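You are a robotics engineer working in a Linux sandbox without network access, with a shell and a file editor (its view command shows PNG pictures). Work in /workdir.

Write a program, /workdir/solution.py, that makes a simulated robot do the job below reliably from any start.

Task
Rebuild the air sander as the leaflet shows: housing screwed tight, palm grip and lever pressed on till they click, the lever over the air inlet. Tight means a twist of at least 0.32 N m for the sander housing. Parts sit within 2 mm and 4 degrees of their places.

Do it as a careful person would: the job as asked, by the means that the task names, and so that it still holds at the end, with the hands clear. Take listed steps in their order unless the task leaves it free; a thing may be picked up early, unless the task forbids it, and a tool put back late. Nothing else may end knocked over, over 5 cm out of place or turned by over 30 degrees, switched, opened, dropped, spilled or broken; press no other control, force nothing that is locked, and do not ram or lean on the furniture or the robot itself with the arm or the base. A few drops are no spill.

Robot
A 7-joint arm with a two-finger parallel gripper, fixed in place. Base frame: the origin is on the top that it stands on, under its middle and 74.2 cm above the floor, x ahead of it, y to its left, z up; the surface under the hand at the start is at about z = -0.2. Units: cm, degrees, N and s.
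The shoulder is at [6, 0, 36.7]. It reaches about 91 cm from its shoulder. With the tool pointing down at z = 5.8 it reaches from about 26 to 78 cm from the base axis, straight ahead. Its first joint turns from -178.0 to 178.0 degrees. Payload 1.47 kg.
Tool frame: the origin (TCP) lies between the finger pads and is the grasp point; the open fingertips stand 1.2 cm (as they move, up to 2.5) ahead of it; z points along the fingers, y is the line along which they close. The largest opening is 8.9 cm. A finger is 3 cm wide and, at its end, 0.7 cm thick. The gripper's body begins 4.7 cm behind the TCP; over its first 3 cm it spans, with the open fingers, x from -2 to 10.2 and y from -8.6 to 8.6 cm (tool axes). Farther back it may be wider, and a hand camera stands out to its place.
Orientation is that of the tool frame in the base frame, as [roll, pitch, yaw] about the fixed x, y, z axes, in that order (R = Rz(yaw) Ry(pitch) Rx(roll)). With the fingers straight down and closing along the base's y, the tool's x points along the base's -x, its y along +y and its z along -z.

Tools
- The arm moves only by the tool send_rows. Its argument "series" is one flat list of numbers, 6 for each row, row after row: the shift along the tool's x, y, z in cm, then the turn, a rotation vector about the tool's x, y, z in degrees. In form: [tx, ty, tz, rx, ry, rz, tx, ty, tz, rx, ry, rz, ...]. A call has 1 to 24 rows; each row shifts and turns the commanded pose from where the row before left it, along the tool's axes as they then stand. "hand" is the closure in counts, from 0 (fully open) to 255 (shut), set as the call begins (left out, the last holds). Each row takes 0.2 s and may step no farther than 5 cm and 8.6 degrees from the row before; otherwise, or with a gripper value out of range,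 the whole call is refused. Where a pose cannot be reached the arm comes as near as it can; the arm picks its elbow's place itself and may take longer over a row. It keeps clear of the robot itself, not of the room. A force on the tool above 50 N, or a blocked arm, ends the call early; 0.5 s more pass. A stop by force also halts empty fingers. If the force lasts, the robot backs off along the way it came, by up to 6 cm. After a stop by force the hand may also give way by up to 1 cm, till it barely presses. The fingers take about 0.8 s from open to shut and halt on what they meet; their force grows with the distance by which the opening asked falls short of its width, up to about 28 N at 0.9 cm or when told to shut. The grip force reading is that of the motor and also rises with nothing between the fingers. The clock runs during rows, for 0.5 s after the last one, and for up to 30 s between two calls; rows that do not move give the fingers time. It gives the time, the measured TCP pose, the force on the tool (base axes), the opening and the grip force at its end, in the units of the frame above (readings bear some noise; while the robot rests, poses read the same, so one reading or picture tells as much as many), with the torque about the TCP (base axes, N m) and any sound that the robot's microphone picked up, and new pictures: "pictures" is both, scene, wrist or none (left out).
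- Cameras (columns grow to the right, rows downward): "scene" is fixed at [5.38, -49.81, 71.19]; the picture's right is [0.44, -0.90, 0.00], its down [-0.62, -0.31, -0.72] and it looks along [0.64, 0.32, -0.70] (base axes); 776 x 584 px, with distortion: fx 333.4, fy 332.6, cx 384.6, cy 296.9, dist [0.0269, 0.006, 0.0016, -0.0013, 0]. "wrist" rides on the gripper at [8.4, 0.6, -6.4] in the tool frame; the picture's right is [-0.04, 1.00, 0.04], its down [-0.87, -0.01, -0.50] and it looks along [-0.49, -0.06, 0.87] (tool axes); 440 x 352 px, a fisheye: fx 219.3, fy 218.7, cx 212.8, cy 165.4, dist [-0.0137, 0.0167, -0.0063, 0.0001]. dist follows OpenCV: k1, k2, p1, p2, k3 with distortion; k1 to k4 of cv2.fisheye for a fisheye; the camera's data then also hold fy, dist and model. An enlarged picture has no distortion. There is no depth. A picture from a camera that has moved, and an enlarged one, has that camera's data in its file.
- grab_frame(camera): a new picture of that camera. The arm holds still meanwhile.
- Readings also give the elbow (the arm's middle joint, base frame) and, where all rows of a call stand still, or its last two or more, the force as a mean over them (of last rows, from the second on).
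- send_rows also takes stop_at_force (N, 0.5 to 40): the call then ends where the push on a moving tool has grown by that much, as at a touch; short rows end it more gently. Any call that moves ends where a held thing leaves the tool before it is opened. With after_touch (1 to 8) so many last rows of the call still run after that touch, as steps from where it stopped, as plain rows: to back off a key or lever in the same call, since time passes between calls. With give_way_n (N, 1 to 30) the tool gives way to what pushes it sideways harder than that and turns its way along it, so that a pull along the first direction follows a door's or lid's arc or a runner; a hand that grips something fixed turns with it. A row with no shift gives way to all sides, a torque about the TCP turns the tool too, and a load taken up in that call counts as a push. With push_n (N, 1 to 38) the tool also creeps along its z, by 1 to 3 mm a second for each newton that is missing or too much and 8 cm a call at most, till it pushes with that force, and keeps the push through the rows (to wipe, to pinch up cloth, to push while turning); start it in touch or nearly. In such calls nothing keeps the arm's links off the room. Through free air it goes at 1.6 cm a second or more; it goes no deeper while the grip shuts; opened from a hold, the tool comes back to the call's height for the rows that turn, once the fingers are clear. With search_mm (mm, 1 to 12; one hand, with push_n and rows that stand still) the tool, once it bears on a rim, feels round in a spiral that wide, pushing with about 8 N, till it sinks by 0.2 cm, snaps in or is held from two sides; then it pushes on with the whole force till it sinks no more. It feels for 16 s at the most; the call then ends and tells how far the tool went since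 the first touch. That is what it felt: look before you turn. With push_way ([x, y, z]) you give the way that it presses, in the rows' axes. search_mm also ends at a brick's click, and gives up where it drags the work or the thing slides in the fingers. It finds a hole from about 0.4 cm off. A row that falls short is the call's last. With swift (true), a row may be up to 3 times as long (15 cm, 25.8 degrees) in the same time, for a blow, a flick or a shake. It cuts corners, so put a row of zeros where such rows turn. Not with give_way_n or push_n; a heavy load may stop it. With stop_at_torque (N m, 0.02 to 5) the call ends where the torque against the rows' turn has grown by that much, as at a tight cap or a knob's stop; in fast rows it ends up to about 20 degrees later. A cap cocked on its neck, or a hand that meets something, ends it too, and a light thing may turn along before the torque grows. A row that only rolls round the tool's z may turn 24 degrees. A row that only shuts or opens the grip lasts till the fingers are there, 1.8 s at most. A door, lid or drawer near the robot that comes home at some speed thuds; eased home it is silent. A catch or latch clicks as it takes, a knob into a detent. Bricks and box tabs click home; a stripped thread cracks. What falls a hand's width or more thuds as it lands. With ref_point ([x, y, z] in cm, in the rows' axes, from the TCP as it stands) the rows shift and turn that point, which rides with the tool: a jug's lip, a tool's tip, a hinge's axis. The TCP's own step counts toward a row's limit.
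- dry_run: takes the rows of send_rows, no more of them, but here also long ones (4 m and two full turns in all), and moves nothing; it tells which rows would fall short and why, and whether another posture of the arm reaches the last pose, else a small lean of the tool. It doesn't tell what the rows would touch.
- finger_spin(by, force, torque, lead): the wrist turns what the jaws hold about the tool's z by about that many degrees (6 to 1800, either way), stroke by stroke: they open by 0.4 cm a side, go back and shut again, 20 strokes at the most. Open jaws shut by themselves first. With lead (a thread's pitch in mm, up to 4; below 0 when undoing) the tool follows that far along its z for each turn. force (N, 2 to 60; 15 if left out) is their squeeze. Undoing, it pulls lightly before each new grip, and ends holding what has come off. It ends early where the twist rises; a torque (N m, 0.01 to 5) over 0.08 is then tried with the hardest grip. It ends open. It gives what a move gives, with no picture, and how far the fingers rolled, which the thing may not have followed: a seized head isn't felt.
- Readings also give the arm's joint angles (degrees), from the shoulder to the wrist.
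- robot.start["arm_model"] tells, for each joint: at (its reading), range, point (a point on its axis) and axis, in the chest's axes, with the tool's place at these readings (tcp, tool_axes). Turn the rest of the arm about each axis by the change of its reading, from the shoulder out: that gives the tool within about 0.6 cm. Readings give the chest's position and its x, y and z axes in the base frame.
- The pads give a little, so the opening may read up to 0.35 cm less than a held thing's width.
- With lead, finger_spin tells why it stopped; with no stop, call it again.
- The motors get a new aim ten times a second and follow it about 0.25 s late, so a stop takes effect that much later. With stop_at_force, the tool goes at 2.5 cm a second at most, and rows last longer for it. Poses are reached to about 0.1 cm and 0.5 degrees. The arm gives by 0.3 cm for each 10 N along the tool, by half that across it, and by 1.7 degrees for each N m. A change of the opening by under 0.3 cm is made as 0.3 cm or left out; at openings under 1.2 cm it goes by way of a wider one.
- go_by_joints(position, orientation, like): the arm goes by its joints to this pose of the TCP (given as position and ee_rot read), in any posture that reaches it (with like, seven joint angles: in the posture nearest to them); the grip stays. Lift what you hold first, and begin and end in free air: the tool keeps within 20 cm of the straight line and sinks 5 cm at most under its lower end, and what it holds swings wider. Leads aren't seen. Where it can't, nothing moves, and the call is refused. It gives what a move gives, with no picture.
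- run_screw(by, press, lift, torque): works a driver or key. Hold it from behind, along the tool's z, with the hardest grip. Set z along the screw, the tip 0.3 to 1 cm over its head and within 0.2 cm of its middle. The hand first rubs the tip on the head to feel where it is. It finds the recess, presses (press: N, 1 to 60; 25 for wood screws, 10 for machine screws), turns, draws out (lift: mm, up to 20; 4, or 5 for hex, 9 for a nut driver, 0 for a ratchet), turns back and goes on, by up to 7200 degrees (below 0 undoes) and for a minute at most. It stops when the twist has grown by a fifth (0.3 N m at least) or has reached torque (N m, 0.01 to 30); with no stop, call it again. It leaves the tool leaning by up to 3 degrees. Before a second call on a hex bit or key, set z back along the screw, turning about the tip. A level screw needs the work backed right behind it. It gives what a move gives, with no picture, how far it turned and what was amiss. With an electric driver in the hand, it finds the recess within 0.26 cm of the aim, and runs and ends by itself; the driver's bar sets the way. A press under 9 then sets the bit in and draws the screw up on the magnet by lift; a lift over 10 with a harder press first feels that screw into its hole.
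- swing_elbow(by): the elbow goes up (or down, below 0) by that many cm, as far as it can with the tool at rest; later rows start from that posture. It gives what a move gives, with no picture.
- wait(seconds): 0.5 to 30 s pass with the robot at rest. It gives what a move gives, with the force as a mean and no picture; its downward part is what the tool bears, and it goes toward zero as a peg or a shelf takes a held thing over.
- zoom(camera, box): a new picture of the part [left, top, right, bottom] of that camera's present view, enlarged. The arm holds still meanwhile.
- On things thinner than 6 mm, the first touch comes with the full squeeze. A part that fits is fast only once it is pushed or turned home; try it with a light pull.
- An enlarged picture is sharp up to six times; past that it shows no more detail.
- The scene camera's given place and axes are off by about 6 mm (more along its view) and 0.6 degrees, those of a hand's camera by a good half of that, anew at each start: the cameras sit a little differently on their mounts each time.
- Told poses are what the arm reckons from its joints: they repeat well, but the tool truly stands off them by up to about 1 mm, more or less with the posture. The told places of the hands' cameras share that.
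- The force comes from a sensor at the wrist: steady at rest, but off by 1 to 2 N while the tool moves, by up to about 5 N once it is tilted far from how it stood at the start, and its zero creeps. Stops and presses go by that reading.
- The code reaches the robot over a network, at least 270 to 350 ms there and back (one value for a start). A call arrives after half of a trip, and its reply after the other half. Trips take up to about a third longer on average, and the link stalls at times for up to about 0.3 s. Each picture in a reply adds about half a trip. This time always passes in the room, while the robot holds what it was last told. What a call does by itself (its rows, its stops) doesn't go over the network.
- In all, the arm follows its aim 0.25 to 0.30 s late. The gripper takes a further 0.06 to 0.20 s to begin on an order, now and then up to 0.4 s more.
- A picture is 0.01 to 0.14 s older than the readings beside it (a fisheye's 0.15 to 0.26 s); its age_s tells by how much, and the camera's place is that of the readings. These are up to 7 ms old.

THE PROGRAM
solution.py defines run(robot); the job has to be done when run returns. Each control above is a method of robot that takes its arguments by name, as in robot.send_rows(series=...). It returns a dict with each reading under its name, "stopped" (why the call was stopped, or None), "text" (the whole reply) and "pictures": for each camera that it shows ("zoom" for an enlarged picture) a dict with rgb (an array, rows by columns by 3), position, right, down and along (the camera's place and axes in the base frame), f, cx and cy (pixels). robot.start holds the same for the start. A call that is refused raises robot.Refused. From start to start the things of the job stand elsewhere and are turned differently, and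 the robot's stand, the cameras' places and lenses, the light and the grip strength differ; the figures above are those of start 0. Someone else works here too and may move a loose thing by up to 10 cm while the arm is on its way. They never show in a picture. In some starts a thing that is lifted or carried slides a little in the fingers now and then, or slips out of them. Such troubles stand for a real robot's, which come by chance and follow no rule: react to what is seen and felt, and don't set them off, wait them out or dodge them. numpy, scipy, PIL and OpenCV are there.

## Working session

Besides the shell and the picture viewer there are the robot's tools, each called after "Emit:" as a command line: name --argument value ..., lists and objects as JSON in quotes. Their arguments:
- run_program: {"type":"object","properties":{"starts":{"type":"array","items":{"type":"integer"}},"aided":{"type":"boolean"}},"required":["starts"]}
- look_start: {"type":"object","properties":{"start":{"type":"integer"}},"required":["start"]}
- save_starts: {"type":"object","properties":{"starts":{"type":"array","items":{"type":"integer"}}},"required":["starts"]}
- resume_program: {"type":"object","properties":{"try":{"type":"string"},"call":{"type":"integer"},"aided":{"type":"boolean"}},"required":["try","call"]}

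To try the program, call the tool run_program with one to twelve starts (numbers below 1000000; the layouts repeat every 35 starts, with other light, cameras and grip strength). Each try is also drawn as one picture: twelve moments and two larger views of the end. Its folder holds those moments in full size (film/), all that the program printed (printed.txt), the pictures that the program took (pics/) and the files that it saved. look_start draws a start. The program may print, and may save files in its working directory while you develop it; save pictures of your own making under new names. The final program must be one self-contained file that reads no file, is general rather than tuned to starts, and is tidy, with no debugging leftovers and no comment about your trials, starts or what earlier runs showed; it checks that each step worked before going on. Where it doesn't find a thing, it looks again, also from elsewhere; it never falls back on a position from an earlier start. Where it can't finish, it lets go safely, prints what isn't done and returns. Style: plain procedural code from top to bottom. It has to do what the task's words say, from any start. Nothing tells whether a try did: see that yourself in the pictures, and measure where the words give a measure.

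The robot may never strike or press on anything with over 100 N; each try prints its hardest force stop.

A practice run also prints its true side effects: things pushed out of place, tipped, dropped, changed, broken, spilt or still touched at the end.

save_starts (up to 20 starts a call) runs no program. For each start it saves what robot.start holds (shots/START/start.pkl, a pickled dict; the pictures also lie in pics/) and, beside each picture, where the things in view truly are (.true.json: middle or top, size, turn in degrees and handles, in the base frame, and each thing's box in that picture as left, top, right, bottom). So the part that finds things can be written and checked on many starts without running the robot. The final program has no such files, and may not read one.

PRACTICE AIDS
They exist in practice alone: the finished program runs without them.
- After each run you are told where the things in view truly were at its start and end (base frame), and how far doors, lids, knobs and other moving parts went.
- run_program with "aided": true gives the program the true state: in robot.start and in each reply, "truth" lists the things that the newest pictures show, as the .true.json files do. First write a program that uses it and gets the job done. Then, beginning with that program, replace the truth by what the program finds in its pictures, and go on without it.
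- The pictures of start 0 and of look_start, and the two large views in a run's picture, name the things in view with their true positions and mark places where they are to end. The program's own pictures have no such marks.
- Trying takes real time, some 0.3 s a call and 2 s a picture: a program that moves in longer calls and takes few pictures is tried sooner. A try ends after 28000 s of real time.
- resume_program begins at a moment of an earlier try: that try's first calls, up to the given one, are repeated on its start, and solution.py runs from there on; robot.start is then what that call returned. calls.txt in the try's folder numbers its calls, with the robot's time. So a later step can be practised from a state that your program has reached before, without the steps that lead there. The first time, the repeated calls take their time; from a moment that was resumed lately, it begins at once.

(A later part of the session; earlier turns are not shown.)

```bash
cd /workdir && cat src/p0_head.py src/p1_arm.py src/p5_handle.py
```

```text
"""Rebuilds the air sander on its fixture.

Lengths are in cm and angles in degrees. A pose is a 4 x 4 matrix in the base
frame. A part's own frame has its origin in the middle of its underside, with z
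up. Part sizes are nominal; their common scale is measured on the fixture.
"""
from collections import namedtuple
from itertools import product

import cv2
import numpy as np
from numpy.linalg import inv, norm
from scipy import ndimage
from scipy.optimize import least_squares
from scipy.spatial import ConvexHull
from scipy.spatial.transform import Rotation

# A bar has half its length along x, and half its width as its radius; a round part has no length.
# The face is what shows in the part's colour from above, as rings and boxes.
Part = namedtuple("Part", "length radius height colour face")
PARTS = {
    "large bearing": Part(0, 1.206, 0.844, "blue", [(0.69, 1.0)]),
    "lower plate": Part(0, 2.32, 1.48, "steel", [(0.51, 2.32)]),
    "rotor": Part(0, 1.527, 1.82, "black", [(0, 1.53)]),
    "cylinder": Part(0, 2.09, 1.86, "grey", [(1.78, 2.05)]),
    "vane": Part(0.398, 0.144, 1.786, "brown", [(-0.4, 0.4, -0.15, 0.15)]),
    "holder": Part(7.42, 2.04, 1.015, "warm", [(-7.42, 7.42, -2.04, 2.04)]),
    "upper plate": Part(0, 2.32, 1.2, "warm", [(0.51, 2.32)]),
    "small bearing": Part(0, 1.02, 0.844, "red", [(0.68, 0.82)]),
    "housing": Part(0, 2.698, 7.56, "orange", None),
    "palm grip": Part(0, 2.69, 1.2, "black", [(0.79, 2.69)]),
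    "lever": Part(3.5, 0.74, 0.97, "steel", [(-3.4, 3.4, -0.7, 0.7)]),
}

# Heights of a part's underside over the table: where it meets the work, below which it has
# entered, and at home. Then how far up the part the fingertips hold it, and their opening to press.
Seat = namedtuple("Seat", "meets entered home hold astride")
SEATS = {
    "large bearing": Seat(8.69, 8.58, 4.06, 0.15, 1.3),
    "lower plate": Seat(7.6, 7.4, 4.06, 0.3, 3.7),
    "rotor": Seat(8.69, 8.2, 5.28, 0.7, 1.3),
    "cylinder": Seat(7.12, 5.42, 5.28, 0.7, 3.2),
    "vane": Seat(7.12, 6.7, 5.28, 1.06, 1.3),
    "upper plate": Seat(8.69, 7.7, 6.88, 0.3, 2.4),
    "small bearing": Seat(8.69, 8.58, 7.64, 0.15, 1.3),
    "housing": Seat(8.69, 6.3, 3.35, 3.6, 0),
    "palm grip": Seat(10.9, 9.9, 9.12, 0.3, 2.4),
    "lever": Seat(10.9, 10.7, 10.38, 0.2, 0),
}

ONE_WAY_UP = ("lower plate", "upper plate", "palm grip", "lever")
SHAFT_TOP = 8.69
SOCKET = -1.5  # along the lever, whose thin end is at +x
VANE_PITCH = 2.79  # in the holder
VANE_PLAY = 8  # degrees round the shaft that take a vane across its slot and square it
TOUCH, FIRM_PUSH = -5, 38  # N that end a press; any touch exceeds the first
TIGHT, AMPLY_TIGHT = 0.32, 0.44  # N m
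HALF_TURN = [[0, 0, 0, 0, 0, 7.5]] * 24  # rows, clockwise from above

# Where a part that catches is tried next, along and across the fingers' width.
FEELING = [(0, 0), (0.09, 0), (-0.09, 0), (0, 0.08), (0, -0.08)]

# Colour steps across an edge, from outside to inside.
ANY, DARK, LIGHT, SLOT = (0, 0, 0), (-1, -1, -1), (1, 1, 1), (0, -1, -1)
BLUE, RED, WARM, GREY = (-0.7, 0, 0.7), (0.8, -0.5, -0.3), (1, -0.7, -0.3), (1, -1.6, 1)

TABLE_TONES, WOOD_REDNESS = (-0.3, -0.2, 4.9), 0.18  # rough values, till these have been seen
TILTS = (0, 10, -10, 20, -20, 30, -30, 40, 45, 50, 60)  # of the hand, to reach a part
EDGE_DOUBT = 2.0  # pixels

WORK = ("work", "shaft")  # the blocks that the hand may close in on
WIDEST = 8.88
HOVER = 4.5
SURVEY_DISTANCE = 46
LOOK_DISTANCE = 30
ROOM_HEIGHT = 30  # nothing on the table is taken to be taller
ROOM_CELL = 1.0

arm = {}    # the robot, its last readings and the commanded pose
world = {}  # everything that has been measured


# ---------------------------------------------------------------- geometry

def shift(x, y, z):
    pose = np.eye(4)
    pose[:3, 3] = x, y, z
    return pose


def spin(axes, degrees):
    pose = np.eye(4)
    pose[:3, :3] = Rotation.from_euler(axes, degrees, degrees=True).as_matrix()
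    return pose


def moved(x):
    """The pose for three shifts and a rotation vector."""
    pose = shift(*x[:3])
    pose[:3, :3] = Rotation.from_rotvec(x[3:6], degrees=True).as_matrix()
    return pose


def above(pose, height):
    return shift(0, 0, height) @ pose


def carried(pose, points):
    return np.asarray(points) @ pose[:3, :3].T + pose[:3, 3]


def wrap(degrees, period=360):
    return (degrees + period / 2) % period - period / 2


def likeliest(pairs):
    """The pair of a score and a pose that scores highest."""
    return max(pairs, key=lambda pair: pair[0])


def direction(vector):
    return np.degrees(np.arctan2(vector[..., 1], vector[..., 0]))


def bearing(point):
    """The direction in which a point lies from the arm's first joint."""
    return direction(point - arm["shoulder"])


def reach(point):
    return norm((point - arm["shoulder"])[..., :2], axis=-1)


def on_table(points):
    return points * np.array([1, 1, 0]) + [0, 0, world["table"]]


def height_of(point):
    """The nominal height of a point over the table."""
    return (point[2] - world["table"]) / world["scale"]


def heading_of(pose):
    return direction(pose[..., :3, 0])


def lean(pose):
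    return np.degrees(np.arccos(np.clip(pose[2, 2], -1, 1)))


def pointing_down(heading, tilt=0, roll=0):
    """Fingers down with the camera's side toward heading; a tilt swings the fingertips that way."""
    return spin("z", heading) @ spin("x", 180 + roll) @ spin("y", tilt)


# ---------------------------------------------------------------- the arm's shape and reach

def fingertip(opening):
    """How far the fingertips stand ahead of the TCP."""
    return np.sqrt(5.5 ** 2 - (opening / 2 - 0.9) ** 2) - 3


def forward(joints):
    """Tool poses, joint axes and points on those axes, for rows of joint angles."""
    model = arm["model"]
    pose = np.tile(shift(*arm["chest"]), (len(joints), 1, 1))
    axes, points = [], []
    for axis, point, angles in zip(model["axis"], model["point"], (joints - model["at"]).T):
        axes.append(pose[:, :3, :3] @ axis)
        points.append(pose[:, :3, :3] @ point + pose[:, :3, 3])
        turn = Rotation.from_rotvec(np.outer(angles, axis) / norm(axis), degrees=True).as_matrix()
        pose[:, :3, :3] = pose[:, :3, :3] @ turn
        pose[:, :3, 3] = points[-1] - pose[:, :3, :3] @ point
    tool = shift(*model["tcp"])
    tool[:3, :3] = np.transpose(model["tool_axes"])
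    return pose @ tool, np.stack(axes, 1), np.stack(points, 1)


def postures(poses, like=None):
    """Joint angles for tool poses, NaN where out of reach. The elbow stays up, or as in like."""
    poses = np.array(poses)
    low, high = np.transpose(arm["model"]["range"]) + [[3], [-3]]
    high[0], low[1], low[3], high[3], low[5] = 112, -40, 38, 174, -82
    joints = np.tile([0., 20, 0, 115, 0, 40, 0] if like is None else like, (len(poses), 1))
    if like is None:
        joints[:, 0] = bearing(poses[:, :3, 3] - 25 * poses[:, :3, 2])
        joints[:, 6] = wrap(joints[:, 0] - direction(poses[:, :3, 1]) - 90)
    for _ in range(30):
        now, axes, points = forward(joints)
        turn = Rotation.from_matrix(poses[:, :3, :3] @ now[:, :3, :3].swapaxes(1, 2))
        error = np.c_[(poses - now)[:, :3, 3] / 30, turn.as_rotvec()]
        rates = np.dstack([np.cross(axes, now[:, None, :3, 3] - points) / 30, axes])
        rates[:, 2] = 0
        pull = np.linalg.solve(rates.swapaxes(1, 2) @ rates + 1e-3 * np.eye(6), error[..., None])
        step = np.degrees(rates @ pull)[..., 0]
        joints += step / np.maximum(1, abs(step).max(1, keepdims=True) / 20)
        joints[:, :6] = np.clip(joints, low, high)[:, :6]
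    joints[:, 6] = wrap(joints[:, 6])
    joints[(norm(error, axis=1) > 2e-3) | (abs(joints[:, 6]) > high[6])] = np.nan
    return joints


def hand_balls(opening):
    """Balls (x, y, z, radius) in the tool frame that cover the hand."""
    tip, half = fingertip(opening), opening / 2
    x, y, z = arm["camera"][:3, 3]
    balls = [(0, 0, -10, 4.3), (0, 0, -14.5, 4.8), (0, 0, -19, 5.2), (0, 0, -24, 6),
             (-3.8, 0, -9.3, 2.5), (-3.8, 0, -11.5, 2.5), (5, 0, -10, 3)]
    for side in (-1, 1):
        balls += [(along, side * (half + 0.35), tip - back, 0.35)
                  for along in (-1.15, 0, 1.15) for back in (0.35, 1.6, 3.2)]
        balls += [(0, side * (half + out), tip - back, size)
                  for out, back, size in ((0.8, 1.8, 0.8), (1.3, 3.8, 1.4), (2.0, 6.0, 1.9))]
        balls += [(0, side * (half + 2.4), -6, 2.4), (0, side * 1.8, -7, 2.6),
                  (x, y + side, z - 0.7, 2.7)]
    return np.array(balls)


def hand_height(pose, opening):
    """How far the hand's lowest point is over the table."""
    balls = hand_balls(opening)
    return (carried(pose, balls[:, :3])[:, 2] - balls[:, 3]).min() - world["table"]


def clearance(joints, opening, skip=(), load=()):
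    """For rows of joint angles, the least gap between the arm with its load and anything else."""
    gap = np.full(len(joints), -99.0)
    valid = ~np.isnan(joints[:, 0])
    if not valid.any():
        return gap
    poses, _, points = forward(joints[valid])
    balls = np.vstack([hand_balls(opening), *load])
    forearm = np.stack([points[:, 5] + share * (points[:, 3] - points[:, 5])
                        for share in (0, 0.25, 0.5)], 1)
    at = np.hstack([balls[:, :3] @ poses[:, :3, :3].swapaxes(1, 2) + poses[:, None, :3, 3], forearm])
    size = np.r_[balls[:, 3], 6, 6.5, 6.5]
    free = (distance_to_things(at, skip) - size).min(1)
    floor = (at[..., 2] - size).min(1) - world["table"]
    gap[valid] = np.where(floor < 0, floor - 5, free)
    return gap


def distance_to_blocks(at, skip=()):
    """From points to the nearest block: x, y, heading, half length, half width, rounding and top."""
    x, y, heading, length, width, rounding, top = np.transpose(
        [block for name, group in world["blocks"].items() if name not in skip for block in group])
    local = (at[..., :1] - x + 1j * (at[..., 1:2] - y)) * np.exp(-1j * np.radians(heading))
    beside = np.hypot((abs(local.real) - length).clip(0), (abs(local.imag) - width).clip(0))
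    return np.hypot((beside - rounding).clip(0), (at[..., 2:] - top).clip(0)).min(-1)


def distance_to_things(at, skip=()):
    """From points to the bulky things and to the blocks that stand for all the others."""
    bulky = at[..., 2] - ROOM_HEIGHT
    if "room" in world:
        cells = np.moveaxis((at - world["floor"][0, 0]) / ROOM_CELL, -1, 0)
        bulky = ndimage.map_coordinates(world["room"], cells, order=1, mode="nearest")
    return np.minimum(bulky, distance_to_blocks(at, skip))


def room_at(poses, opening, skip=()):
    """The clearance at each of some tool poses, for an arm that comes down to it from above."""
    gaps = clearance(postures([*poses, *above(np.array(poses), HOVER)]), opening, skip)
    return gaps.reshape(2, -1).min(0)


# ---------------------------------------------------------------- moving

def note(reply):
    """Keeps the readings of a reply."""
    arm["pose"] = shift(*reply["position"]) @ spin("xyz", reply["ee_rot"])
    arm["joints"] = np.array(reply["joint angles"], float)
    arm["width"] = reply["width"]
    arm["force"] = np.array(reply["ft_force"], float)
    arm["twist"] = reply["torque"][2]
    arm["steady"] = False
    if "heard" in reply["text"]:
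        arm["heard"] += reply["text"].split("heard", 1)[1]
    if "left the tool" in reply["text"]:
        settle()  # till the fingers have shut on whatever is left
    if "the measured one" in reply["text"] or "out of reach" in reply["text"]:
        arm["aim"] = arm["pose"]
    return reply


def settle():
    if not arm["steady"]:
        note(arm["robot"].wait(seconds=0.5))
        arm["steady"] = True


def send(rows, **options):
    return note(arm["robot"].send_rows(series=np.ravel(rows).astype(float).tolist(), **options))


def slide(way, step=2.0, **options):
    """Shifts the commanded pose along a straight way. False if something stopped it."""
    start, way = arm["aim"], np.array(way, float)
    count = int(np.clip(np.ceil(norm(way) / step), 1, 24))
    arm["aim"] = shift(*way) @ start
    reply = send([np.r_[way @ start[:3, :3] / count, 0, 0, 0]] * count, **options)
    if reply["stopped"] and arm["aim"] is not arm["pose"]:
        share = (arm["pose"] - start)[:3, 3] @ way / max(way @ way, 1e-6)
        arm["aim"] = shift(*(np.clip(share, 0, 1) * way)) @ start
    return not reply["stopped"]


def rise(height, step=2.0, **options):
    return slide([0, 0, height], step, **options)


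def counts(opening):
    return int(np.clip(round(255 * (1 - opening / WIDEST)), 0, 255))


def set_opening(opening):
    if abs(opening - arm["width"]) > 0.1:
        send(np.zeros((2, 6)), hand=counts(opening))


def swing(goal, joints, splits=2):
    """A move by the joints, in halves if the robot finds no way in one go. True if it arrived."""
    angles = Rotation.from_matrix(goal[:3, :3]).as_euler("xyz", degrees=True)
    try:
        reply = arm["robot"].go_by_joints(position=goal[:3, 3].tolist(), orientation=angles.tolist(),
                                          like=joints.tolist())
    except arm["robot"].Refused:
        halfway = (arm["joints"] + joints) / 2
        return (splits > 0 and swing(forward(halfway[None])[0][0], halfway, splits - 1)
                and swing(goal, joints, splits - 1))
    arm["aim"] = goal
    return not note(reply)["stopped"]


def drawn_back(pose, height):
    """A pose raised to at least that height and drawn toward the middle of the arm's range."""
    place = pose[:3, 3]
    up = max(0, world["table"] + height - place[2])
    outward = np.clip(np.clip(reach(place), 32, 62) - reach(place), -0.6 * up, 0.6 * up)
    return shift(*carried(spin("z", bearing(place)), [outward, 0, up])) @ pose


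def travel(goal, skip=()):
    """Goes through free air to a pose, by the lowest way that is clear. True if it arrived."""
    start, last = arm["joints"], postures([goal])[0]
    ends = clearance(np.array([start, last]), arm["width"], skip, arm["load"])
    wanted = min(2.0, ends.min() - 0.2)
    routes = []
    for height in (0, 9, 14, 19, 26, 36, 48, 56):
        out, back = drawn_back(arm["pose"], height), drawn_back(goal, height)
        stops = np.array([start, postures([out], start)[0], postures([back])[0], last])
        stops = stops[~np.isnan(stops[:, 0]) | [False, False, False, True]]
        path = np.vstack([np.linspace(a, b, 30) for a, b in zip(stops, stops[1:])])
        sink = min(arm["pose"][2, 3], goal[2, 3]) - forward(np.nan_to_num(path))[0][:, 2, 3].min()
        gap = clearance(path, arm["width"], skip, arm["load"]).min()
        routes.append((min(gap, wanted) - 0.01 * (sink > 1), -height, stops))
        if routes[-1][0] >= wanted:
            break
    gap, _, stops = max(routes, key=lambda route: route[:2])
    log("travel", goal[:3, 3], "ends", ends, "gap", gap, "via", -_)  #D
    if gap < min(-0.1, ends[0] - 0.3):
        return False
    for a, b in zip(stops, stops[1:]):
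        pieces = int(np.ceil((abs(b - a) / [40, 50, 40, 70, 60, 60, 140]).max()))
        for joints in np.linspace(a, b, pieces + 1)[1:]:
            if min(abs(joints - arm["joints"]).max(), abs(joints - last).max()) > 1:
                if not swing(forward(joints[None])[0][0], joints):
                    return False
    return swing(goal, last)


# ---------------------------------------------------------------- picking up and putting down

def width_of(name):
    return 2 * PARTS[name].radius * world["scale"]


def opening_for(width, spare=1.2):
    return min(width + spare, WIDEST)


def holding(width):
    return abs(arm["width"] - width) < max(0.2, 0.25 * width)


def dropped(name):
    """Whether the fingers have lost their part. It is then looked for from under the hand on."""
    if arm["width"] < 0.1 and arm["load"]:
        log("EV lost")  #D
        world["parts"][name] = shift(*on_table(arm["pose"][:3, 3]))
        world["fallen"].add(name)
        arm["load"] = []
    return not arm["load"]


def floor_for(name, pose):
    """How low the fingertips may come beside a part."""
    heights = carried(sized(pose), corners(name))[:, 2]
    return max(heights.min(), world["table"]) + min(0.15, 0.25 * np.ptp(heights) - 0.06)


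def grasp_at(point, heading, tilt, roll, width, floor):
    """The tool pose with the low end of the pads at a point, or as near as a floor allows."""
    tip = fingertip(width)
    pose = shift(*point) @ pointing_down(heading, tilt, roll) @ shift(np.clip(tilt / 20, -1, 1), 0, 0.5 - tip)
    ends = [(x, y * (width / 2 + 1.3), tip) for x in (-1.5, 1.5) for y in (-1, 1)]
    return above(pose, max(0, floor - carried(pose, ends)[:, 2].min()))


def varied(costs, spread):
    """Costs that change with each miss, so that the same choice is not made again."""
    return costs + np.random.default_rng(arm["misses"]).uniform(0, spread * arm["misses"], len(costs))


def best_of(poses, costs, opening, skip):
    """The index of the tool pose with the least cost and room to spare, or None."""
    gaps = room_at(poses, opening, skip)
    costs = np.where(gaps > 0.15, varied(costs, 20) - 60 * np.minimum(gaps, 1.2), np.inf)
    return None if np.isinf(costs.min()) else costs.argmin()


def look_again(name, pose):
    """The pose of a part from where the hand hovers, or None if it is no longer there."""
    if name in world["fallen"] and lean(pose) > 0.01:
        return pose
    view = part_view(name, pose)
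    if lean(pose) > 45 or name == "holder":
        shown = covered(view, carried(sized(pose), corners(name)[:24]))
        share = colours(view)[PARTS[name].colour][shown].sum() / max(shown.sum(), 1)
        log("again", name, share)  #D
        return pose if share > 0.5 else None
    found, now = measure(name, [view], variants(pose, (0, 10, -10), (0, 0.2)),
                         (0.2, 0.2, 0.003, 0.05, 0.05, 5), (12, 7, 4, 2))
    log("again", name, found, (now - pose)[:3, 3], lean(now))  #D
    away = (now - pose)[:2, 3]
    return shift(*away, 0) @ pose if norm(away) < 0.5 and found > 0.3 + 0.5 * norm(away) else None


def let_go(room=1.2):
    send(np.zeros((4, 6)), hand=counts(arm["width"] + room))
    arm["load"] = []


def lift_to(height):
    """Raises the TCP to a height. If what it holds sticks, it lets go of that and gives False."""
    rise(np.clip(height - arm["aim"][2, 3], 0, 1.2), 0.4)
    came = arm["force"][2] > -10 and rise(height - arm["aim"][2, 3], 0.5, stop_at_force=10)
    stuck = not came and arm["width"] > 0.1
    if stuck:
        log("EV stuck")  #D
        let_go()
    if not came:
        rise(height - arm["aim"][2, 3])
    return not stuck


def squared(name, pose):
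    """A part's pose once the closing fingers have turned it square to themselves."""
    flat = abs(pose[2, 2]) > 0.7
    askew = wrap(direction(pose[:3, 0 if flat else 2]) - direction(arm["pose"][:3, 1]), 90)
    return about_middle(name, pose, spin("z", -askew)) if PARTS[name].length or not flat else pose


def pick_up(name, pose, grasp, opening):
    """Grips a part, deeper after each miss, and lifts it. Gives its pose in the tool's frame, or None."""
    arm["misses"] += 1
    set_opening(opening)
    if not travel(above(grasp, HOVER)):
        log("EV noway")  #D
        return None
    now = look_again(name, pose)
    if now is None:
        log("EV gone")  #D
        return None
    way = (now - pose + grasp - arm["pose"])[:3, 3]
    slide(way * [1, 1, 0.2])
    deeper = 0.3 * min(arm["misses"] - 1, 4) * (name in world["fallen"] and name != "housing")
    if not rise(0.8 * way[2] - deeper, 0.4, stop_at_force=4):
        rise(0.15)
    reached = arm["pose"][2, 3] - grasp[2, 3] < 1.3
    if reached:
        send(np.zeros((4, 6)), hand=255)
    if not reached or arm["width"] < 0.1:
        log("EV nogrip")  #D
        world["fallen"].add(name)
        rise(grasp[2, 3] + HOVER - arm["aim"][2, 3])
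        return None
    held = inv(arm["pose"]) @ squared(name, now)
    arm["load"] = [np.c_[carried(sized(held), corners(name)), np.full(len(corners(name)), 0.3)]]
    world["blocks"].pop(name, None)
    lift_to(grasp[2, 3] + HOVER)
    if dropped(name):
        return None
    arm["misses"] = 0
    return held


def free_places(name, stance):
    """Poses on the table for a part that rests as in stance, the handiest first."""
    middle, stance = middle_of(name, stance) * [1, 1, 0], grounded(name, stance)
    inland = ndimage.distance_transform_edt(hull_of(lumps(world["bare"])[0])) * ROOM_CELL > 10
    spots = world["floor"][::3, ::3][(inland & (abs(reach(world["floor"]) - 46) < 22))[::3, ::3]]
    turns = np.repeat([np.arange(-180, 180, 22.5)], len(spots), 0).ravel()
    poses = np.tile([spin("z", turn) @ shift(*-middle) @ stance for turn in turns[:16]], (len(spots), 1, 1))
    poses[:, :2, 3] += np.repeat(spots[:, :2], 16, 0)
    points = (sized(poses) @ np.c_[corners(name), np.ones(len(corners(name)))].T)[:, :3].swapaxes(1, 2)
    cost = 0.2 * norm(points.mean(1) - middle, axis=1) + 0.005 * abs(turns)
    cost += (abs(reach(points) - 46) - 19).clip(0).max(1)
    gaps = distance_to_things(points * [1, 1, 0], [name]).min(1)
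    cost += (3.5 - gaps).clip(0)
    cost += (14 - distance_to_things(points.mean(1) + [0, 0, 15], [name])).clip(0)
    cost[gaps < 1] = np.inf
    return poses[np.argsort(varied(cost, 3))[:320]]


def set_down(name, held, places, later=()):
    """Puts the held part at the first of some places with room for that, and for a later grasp."""
    opening, tools = opening_for(arm["width"]), places @ inv(held)
    tools = above(tools, max(0, 0.01 - hand_height(tools[0], opening)))
    gaps = clearance(postures(above(tools, HOVER)), opening, load=arm["load"])
    gaps = np.minimum(gaps, room_at(tools, opening))
    for grasps in later:
        gaps = np.minimum(gaps, np.max([room_at(places @ grasp, opening) for grasp in grasps], 0))
    for tool in tools[np.argsort(-np.minimum(gaps, 1.5), kind="stable")[:4]]:
        if dropped(name) or travel(above(tool, HOVER)):
            break
    for short, step in ((0.7, 0.3), (-0.25, 0.12)):
        way = min(lowest(name, arm["pose"] @ held) - world["table"], hand_height(arm["pose"], opening) - 0.15)
        if dropped(name) or not rise(short - way, step, stop_at_force=3):
            break
    if lowest(name, arm["pose"] @ held) > world["table"] + 1.5:
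        log("EV high")  #D
        world["fallen"].add(name)
    if not dropped(name):
        remember(name, grounded(name, arm["pose"] @ held))
        let_go()
    slide(HOVER * (np.array([0, 0, 0.5]) - arm["aim"][:3, 2]), 1.5)


def pinches(name, pose):
    """Where a part can be pinched as it lies: a point, the width, the hand's headings and an extra depth."""
    length, radius, height = PARTS[name][:3]
    middle, axis = [0, 0, height / 2], pose[:3, 2]
    across = pose[:3, 1] if length else np.cross(axis, [0, 0, 1])
    ways = [([SOCKET * (name == "lever"), 0, height / 2], 2 * radius, across, 0),
            (middle, 2 * length, pose[:3, 0], 0), (middle, height, axis, 0)]
    if name == "holder":
        ways += [([along, 0, height / 2], 2 * radius, across, 0) for along in (-4.2, 4.2)]
    if name == "housing":
        # End to end, the fingertips stay short of the stud.
        ways = [([0, 0, 2.1], 2 * radius, across, 0.6), ([0, 0, 3.25], 6.5, axis, -1.7)]
    return [(carried(sized(pose), point), width * world["scale"],
             direction(closing) + np.arange(90, 450, 180 if norm(closing) > 0.1 else 15), depth)
            for point, width, closing, depth in ways if 0 < width < 7.5 and abs(closing[2]) < 0.72]


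def loose_grasps(name, pose):
    """Kinds of grasp for moving a part as it lies, the surest first.

    Each has an opening, the blocks that the fingers may come down on, tool poses and their costs.
    """
    heights, floor = carried(sized(pose), corners(name))[:, 2], floor_for(name, pose)
    for level in (heights.min() + 0.3, min(heights.max() - 0.3, heights.min() + 1)):
        low = [other for other, group in world["blocks"].items() if all(block[-1] < level for block in group)]
        for (point, width, headings, depth), spare in product(pinches(name, pose), (2.6, 1.2, 0.5)):
            opening, rolls = opening_for(width, spare), (0, 15, -15, 30, -30) if depth > 0 else [0]
            skews = [0] + [skew for skew in (15, -15, 30, -30) if len(headings) == 2
                           and width + 0.05 * abs(skew) < (opening - 0.3) * np.cos(np.radians(skew))]
            ways = np.array([(heading + skew, tilt, roll, abs(tilt) + 2 * abs(skew) + 2 * abs(roll))
                             for heading, skew, tilt, roll in product(headings, skews, TILTS, rolls)])
            grasps = [grasp_at(point, *way[:3], width, floor) for way in ways] @ shift(0, 0, depth)
            yield opening, [name, *low], grasps, ways[:, 3] + 0.05 * abs(wrap(ways[:, 0] - bearing(point)))


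def move_part(name, pose, places, later=(), insist=False):
    """Lifts a part as it lies and puts it down elsewhere. False if there is no way to grip it.

    It prefers a grasp that suits the first of the places, or insists on one.
    """
    for opening, skip, grasps, costs in loose_grasps(name, pose):
        unsuited = room_at(above(places[0], 0.1) @ inv(pose) @ grasps, opening, [name]) < 0.15
        costs[unsuited] += np.inf if insist else 70
        best = best_of(grasps, costs, opening, skip)
        if best is not None:
            log("move", name, "cost", costs[best], "opening", opening)  #D
            held = pick_up(name, pose, grasps[best], opening)
            if held is not None:
                set_down(name, held, places, later)
            return True
    log("EV nograsp")  #D
    return False


def tipping_grasps(name, pose):
    """Slanted grasps for tipping a part onto its underside, and its pose after each.

    One that is upside down is turned just so far that it falls the right way; the housing, onto its side.
    """
    point, width, headings, _ = pinches(name, pose)[0]
    back, tilts = {"housing": (0.3, (50, -35)), "vane": (0.75, (64,))}.get(name, (0, (64,)))
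    grasps, ends, floor = [], [], floor_for(name, pose)
    for heading in headings[::1 + len(headings) // 12]:
        ahead = spin("z", heading)
        hold = point - carried(ahead, [back, 0, 0.5])
        angle = np.degrees(np.arctan2(-pose[:3, 2] @ ahead[:3, 0], pose[2, 2]))
        angle %= 360 if name in (*ONE_WAY_UP, "housing") else 180
        turn = angle - 90 if name == "housing" and angle > 110 else min(angle, 120)
        for tilt in tilts if angle < 200 else ():
            grasps.append(grasp_at(hold, heading + 180 * (tilt < 0), tilt, 0, width, floor))
            ends.append(about_middle(name, pose, ahead @ spin("y", turn) @ inv(ahead)))
    return np.array(grasps), ends, opening_for(width, 1.8)


def tip_up(name, pose):
    """Turns a part the right way up, or first lays it where the hand has room for that."""
    grasps, ends, opening = tipping_grasps(name, pose)
    best = best_of(grasps, 50 * (grasps[:, 2, 0] < 0), opening, [name])
    if best is None or arm["misses"] % 3 == 2:
        return move_part(name, pose, free_places(name, pose), [inv(pose) @ grasps])
    log("EV tip")  #D
    held = pick_up(name, pose, grasps[best], opening)
    if held is not None:
        stands = name == "housing" and lean(ends[best]) < 45
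        later = [working_grasps(name, np.eye(4))[:2]] if stands else []
        set_down(name, held, free_places(name, ends[best]), later)
    return True


def working_grasps(name, pose):
    """The upright grasps with which a part can be put in its place."""
    turns = {"lever": (0, 180), "vane": (0,), "housing": (180, 0, 155, -155, 25, -25)}
    height = SEATS[name].hold * world["scale"] + fingertip(width_of(name))
    return np.array([shift(*key_point(name, pose) + [0, 0, height]) @ pointing_down(heading_of(pose) + turn)
                     @ shift(-1.05 * (name == "vane"), 0, 0) for turn in turns.get(name, range(0, 360, 15))])


def plan_transfer(name, poses, homes):
    """The best part pose, grasp and home among the given ones, or None if none is in reach."""
    width, skip = opening_for(width_of(name)), [name]
    if name == "vane":
        poses, skip = [*poses, *(poses @ spin("z", 180))], [name, "holder", "vanes"]
    wanted = bearing(world["foot"]) + 90 * (name == "housing")
    options = [(pose, grasp) for pose in poses for grasp in working_grasps(name, pose)]
    ends = [min(homes, key=lambda home: abs(wrap(heading_of(home @ inv(pose) @ grasp) - wanted)))
            for pose, grasp in options]
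    tools = [end @ inv(levelled(pose)) @ grasp for end, (pose, grasp) in zip(ends, options)]
    grasps = np.array(options)[:, 1]
    costs = 0.2 * abs(wrap(heading_of(grasps) - bearing(grasps[:, :3, 3])))
    costs += 100 * (name == "housing") * abs(np.sin(np.radians(heading_of(grasps) - heading_of(poses[0]))))
    costs[room_at(tools, width, WORK) < 0.15] = np.inf
    best = best_of(grasps, costs, width, skip)
    return None if best is None else (*options[best], ends[best], tools[best])


def levelled(pose):
    return shift(*pose[:3, 3]) @ spin("z", heading_of(pose))
```

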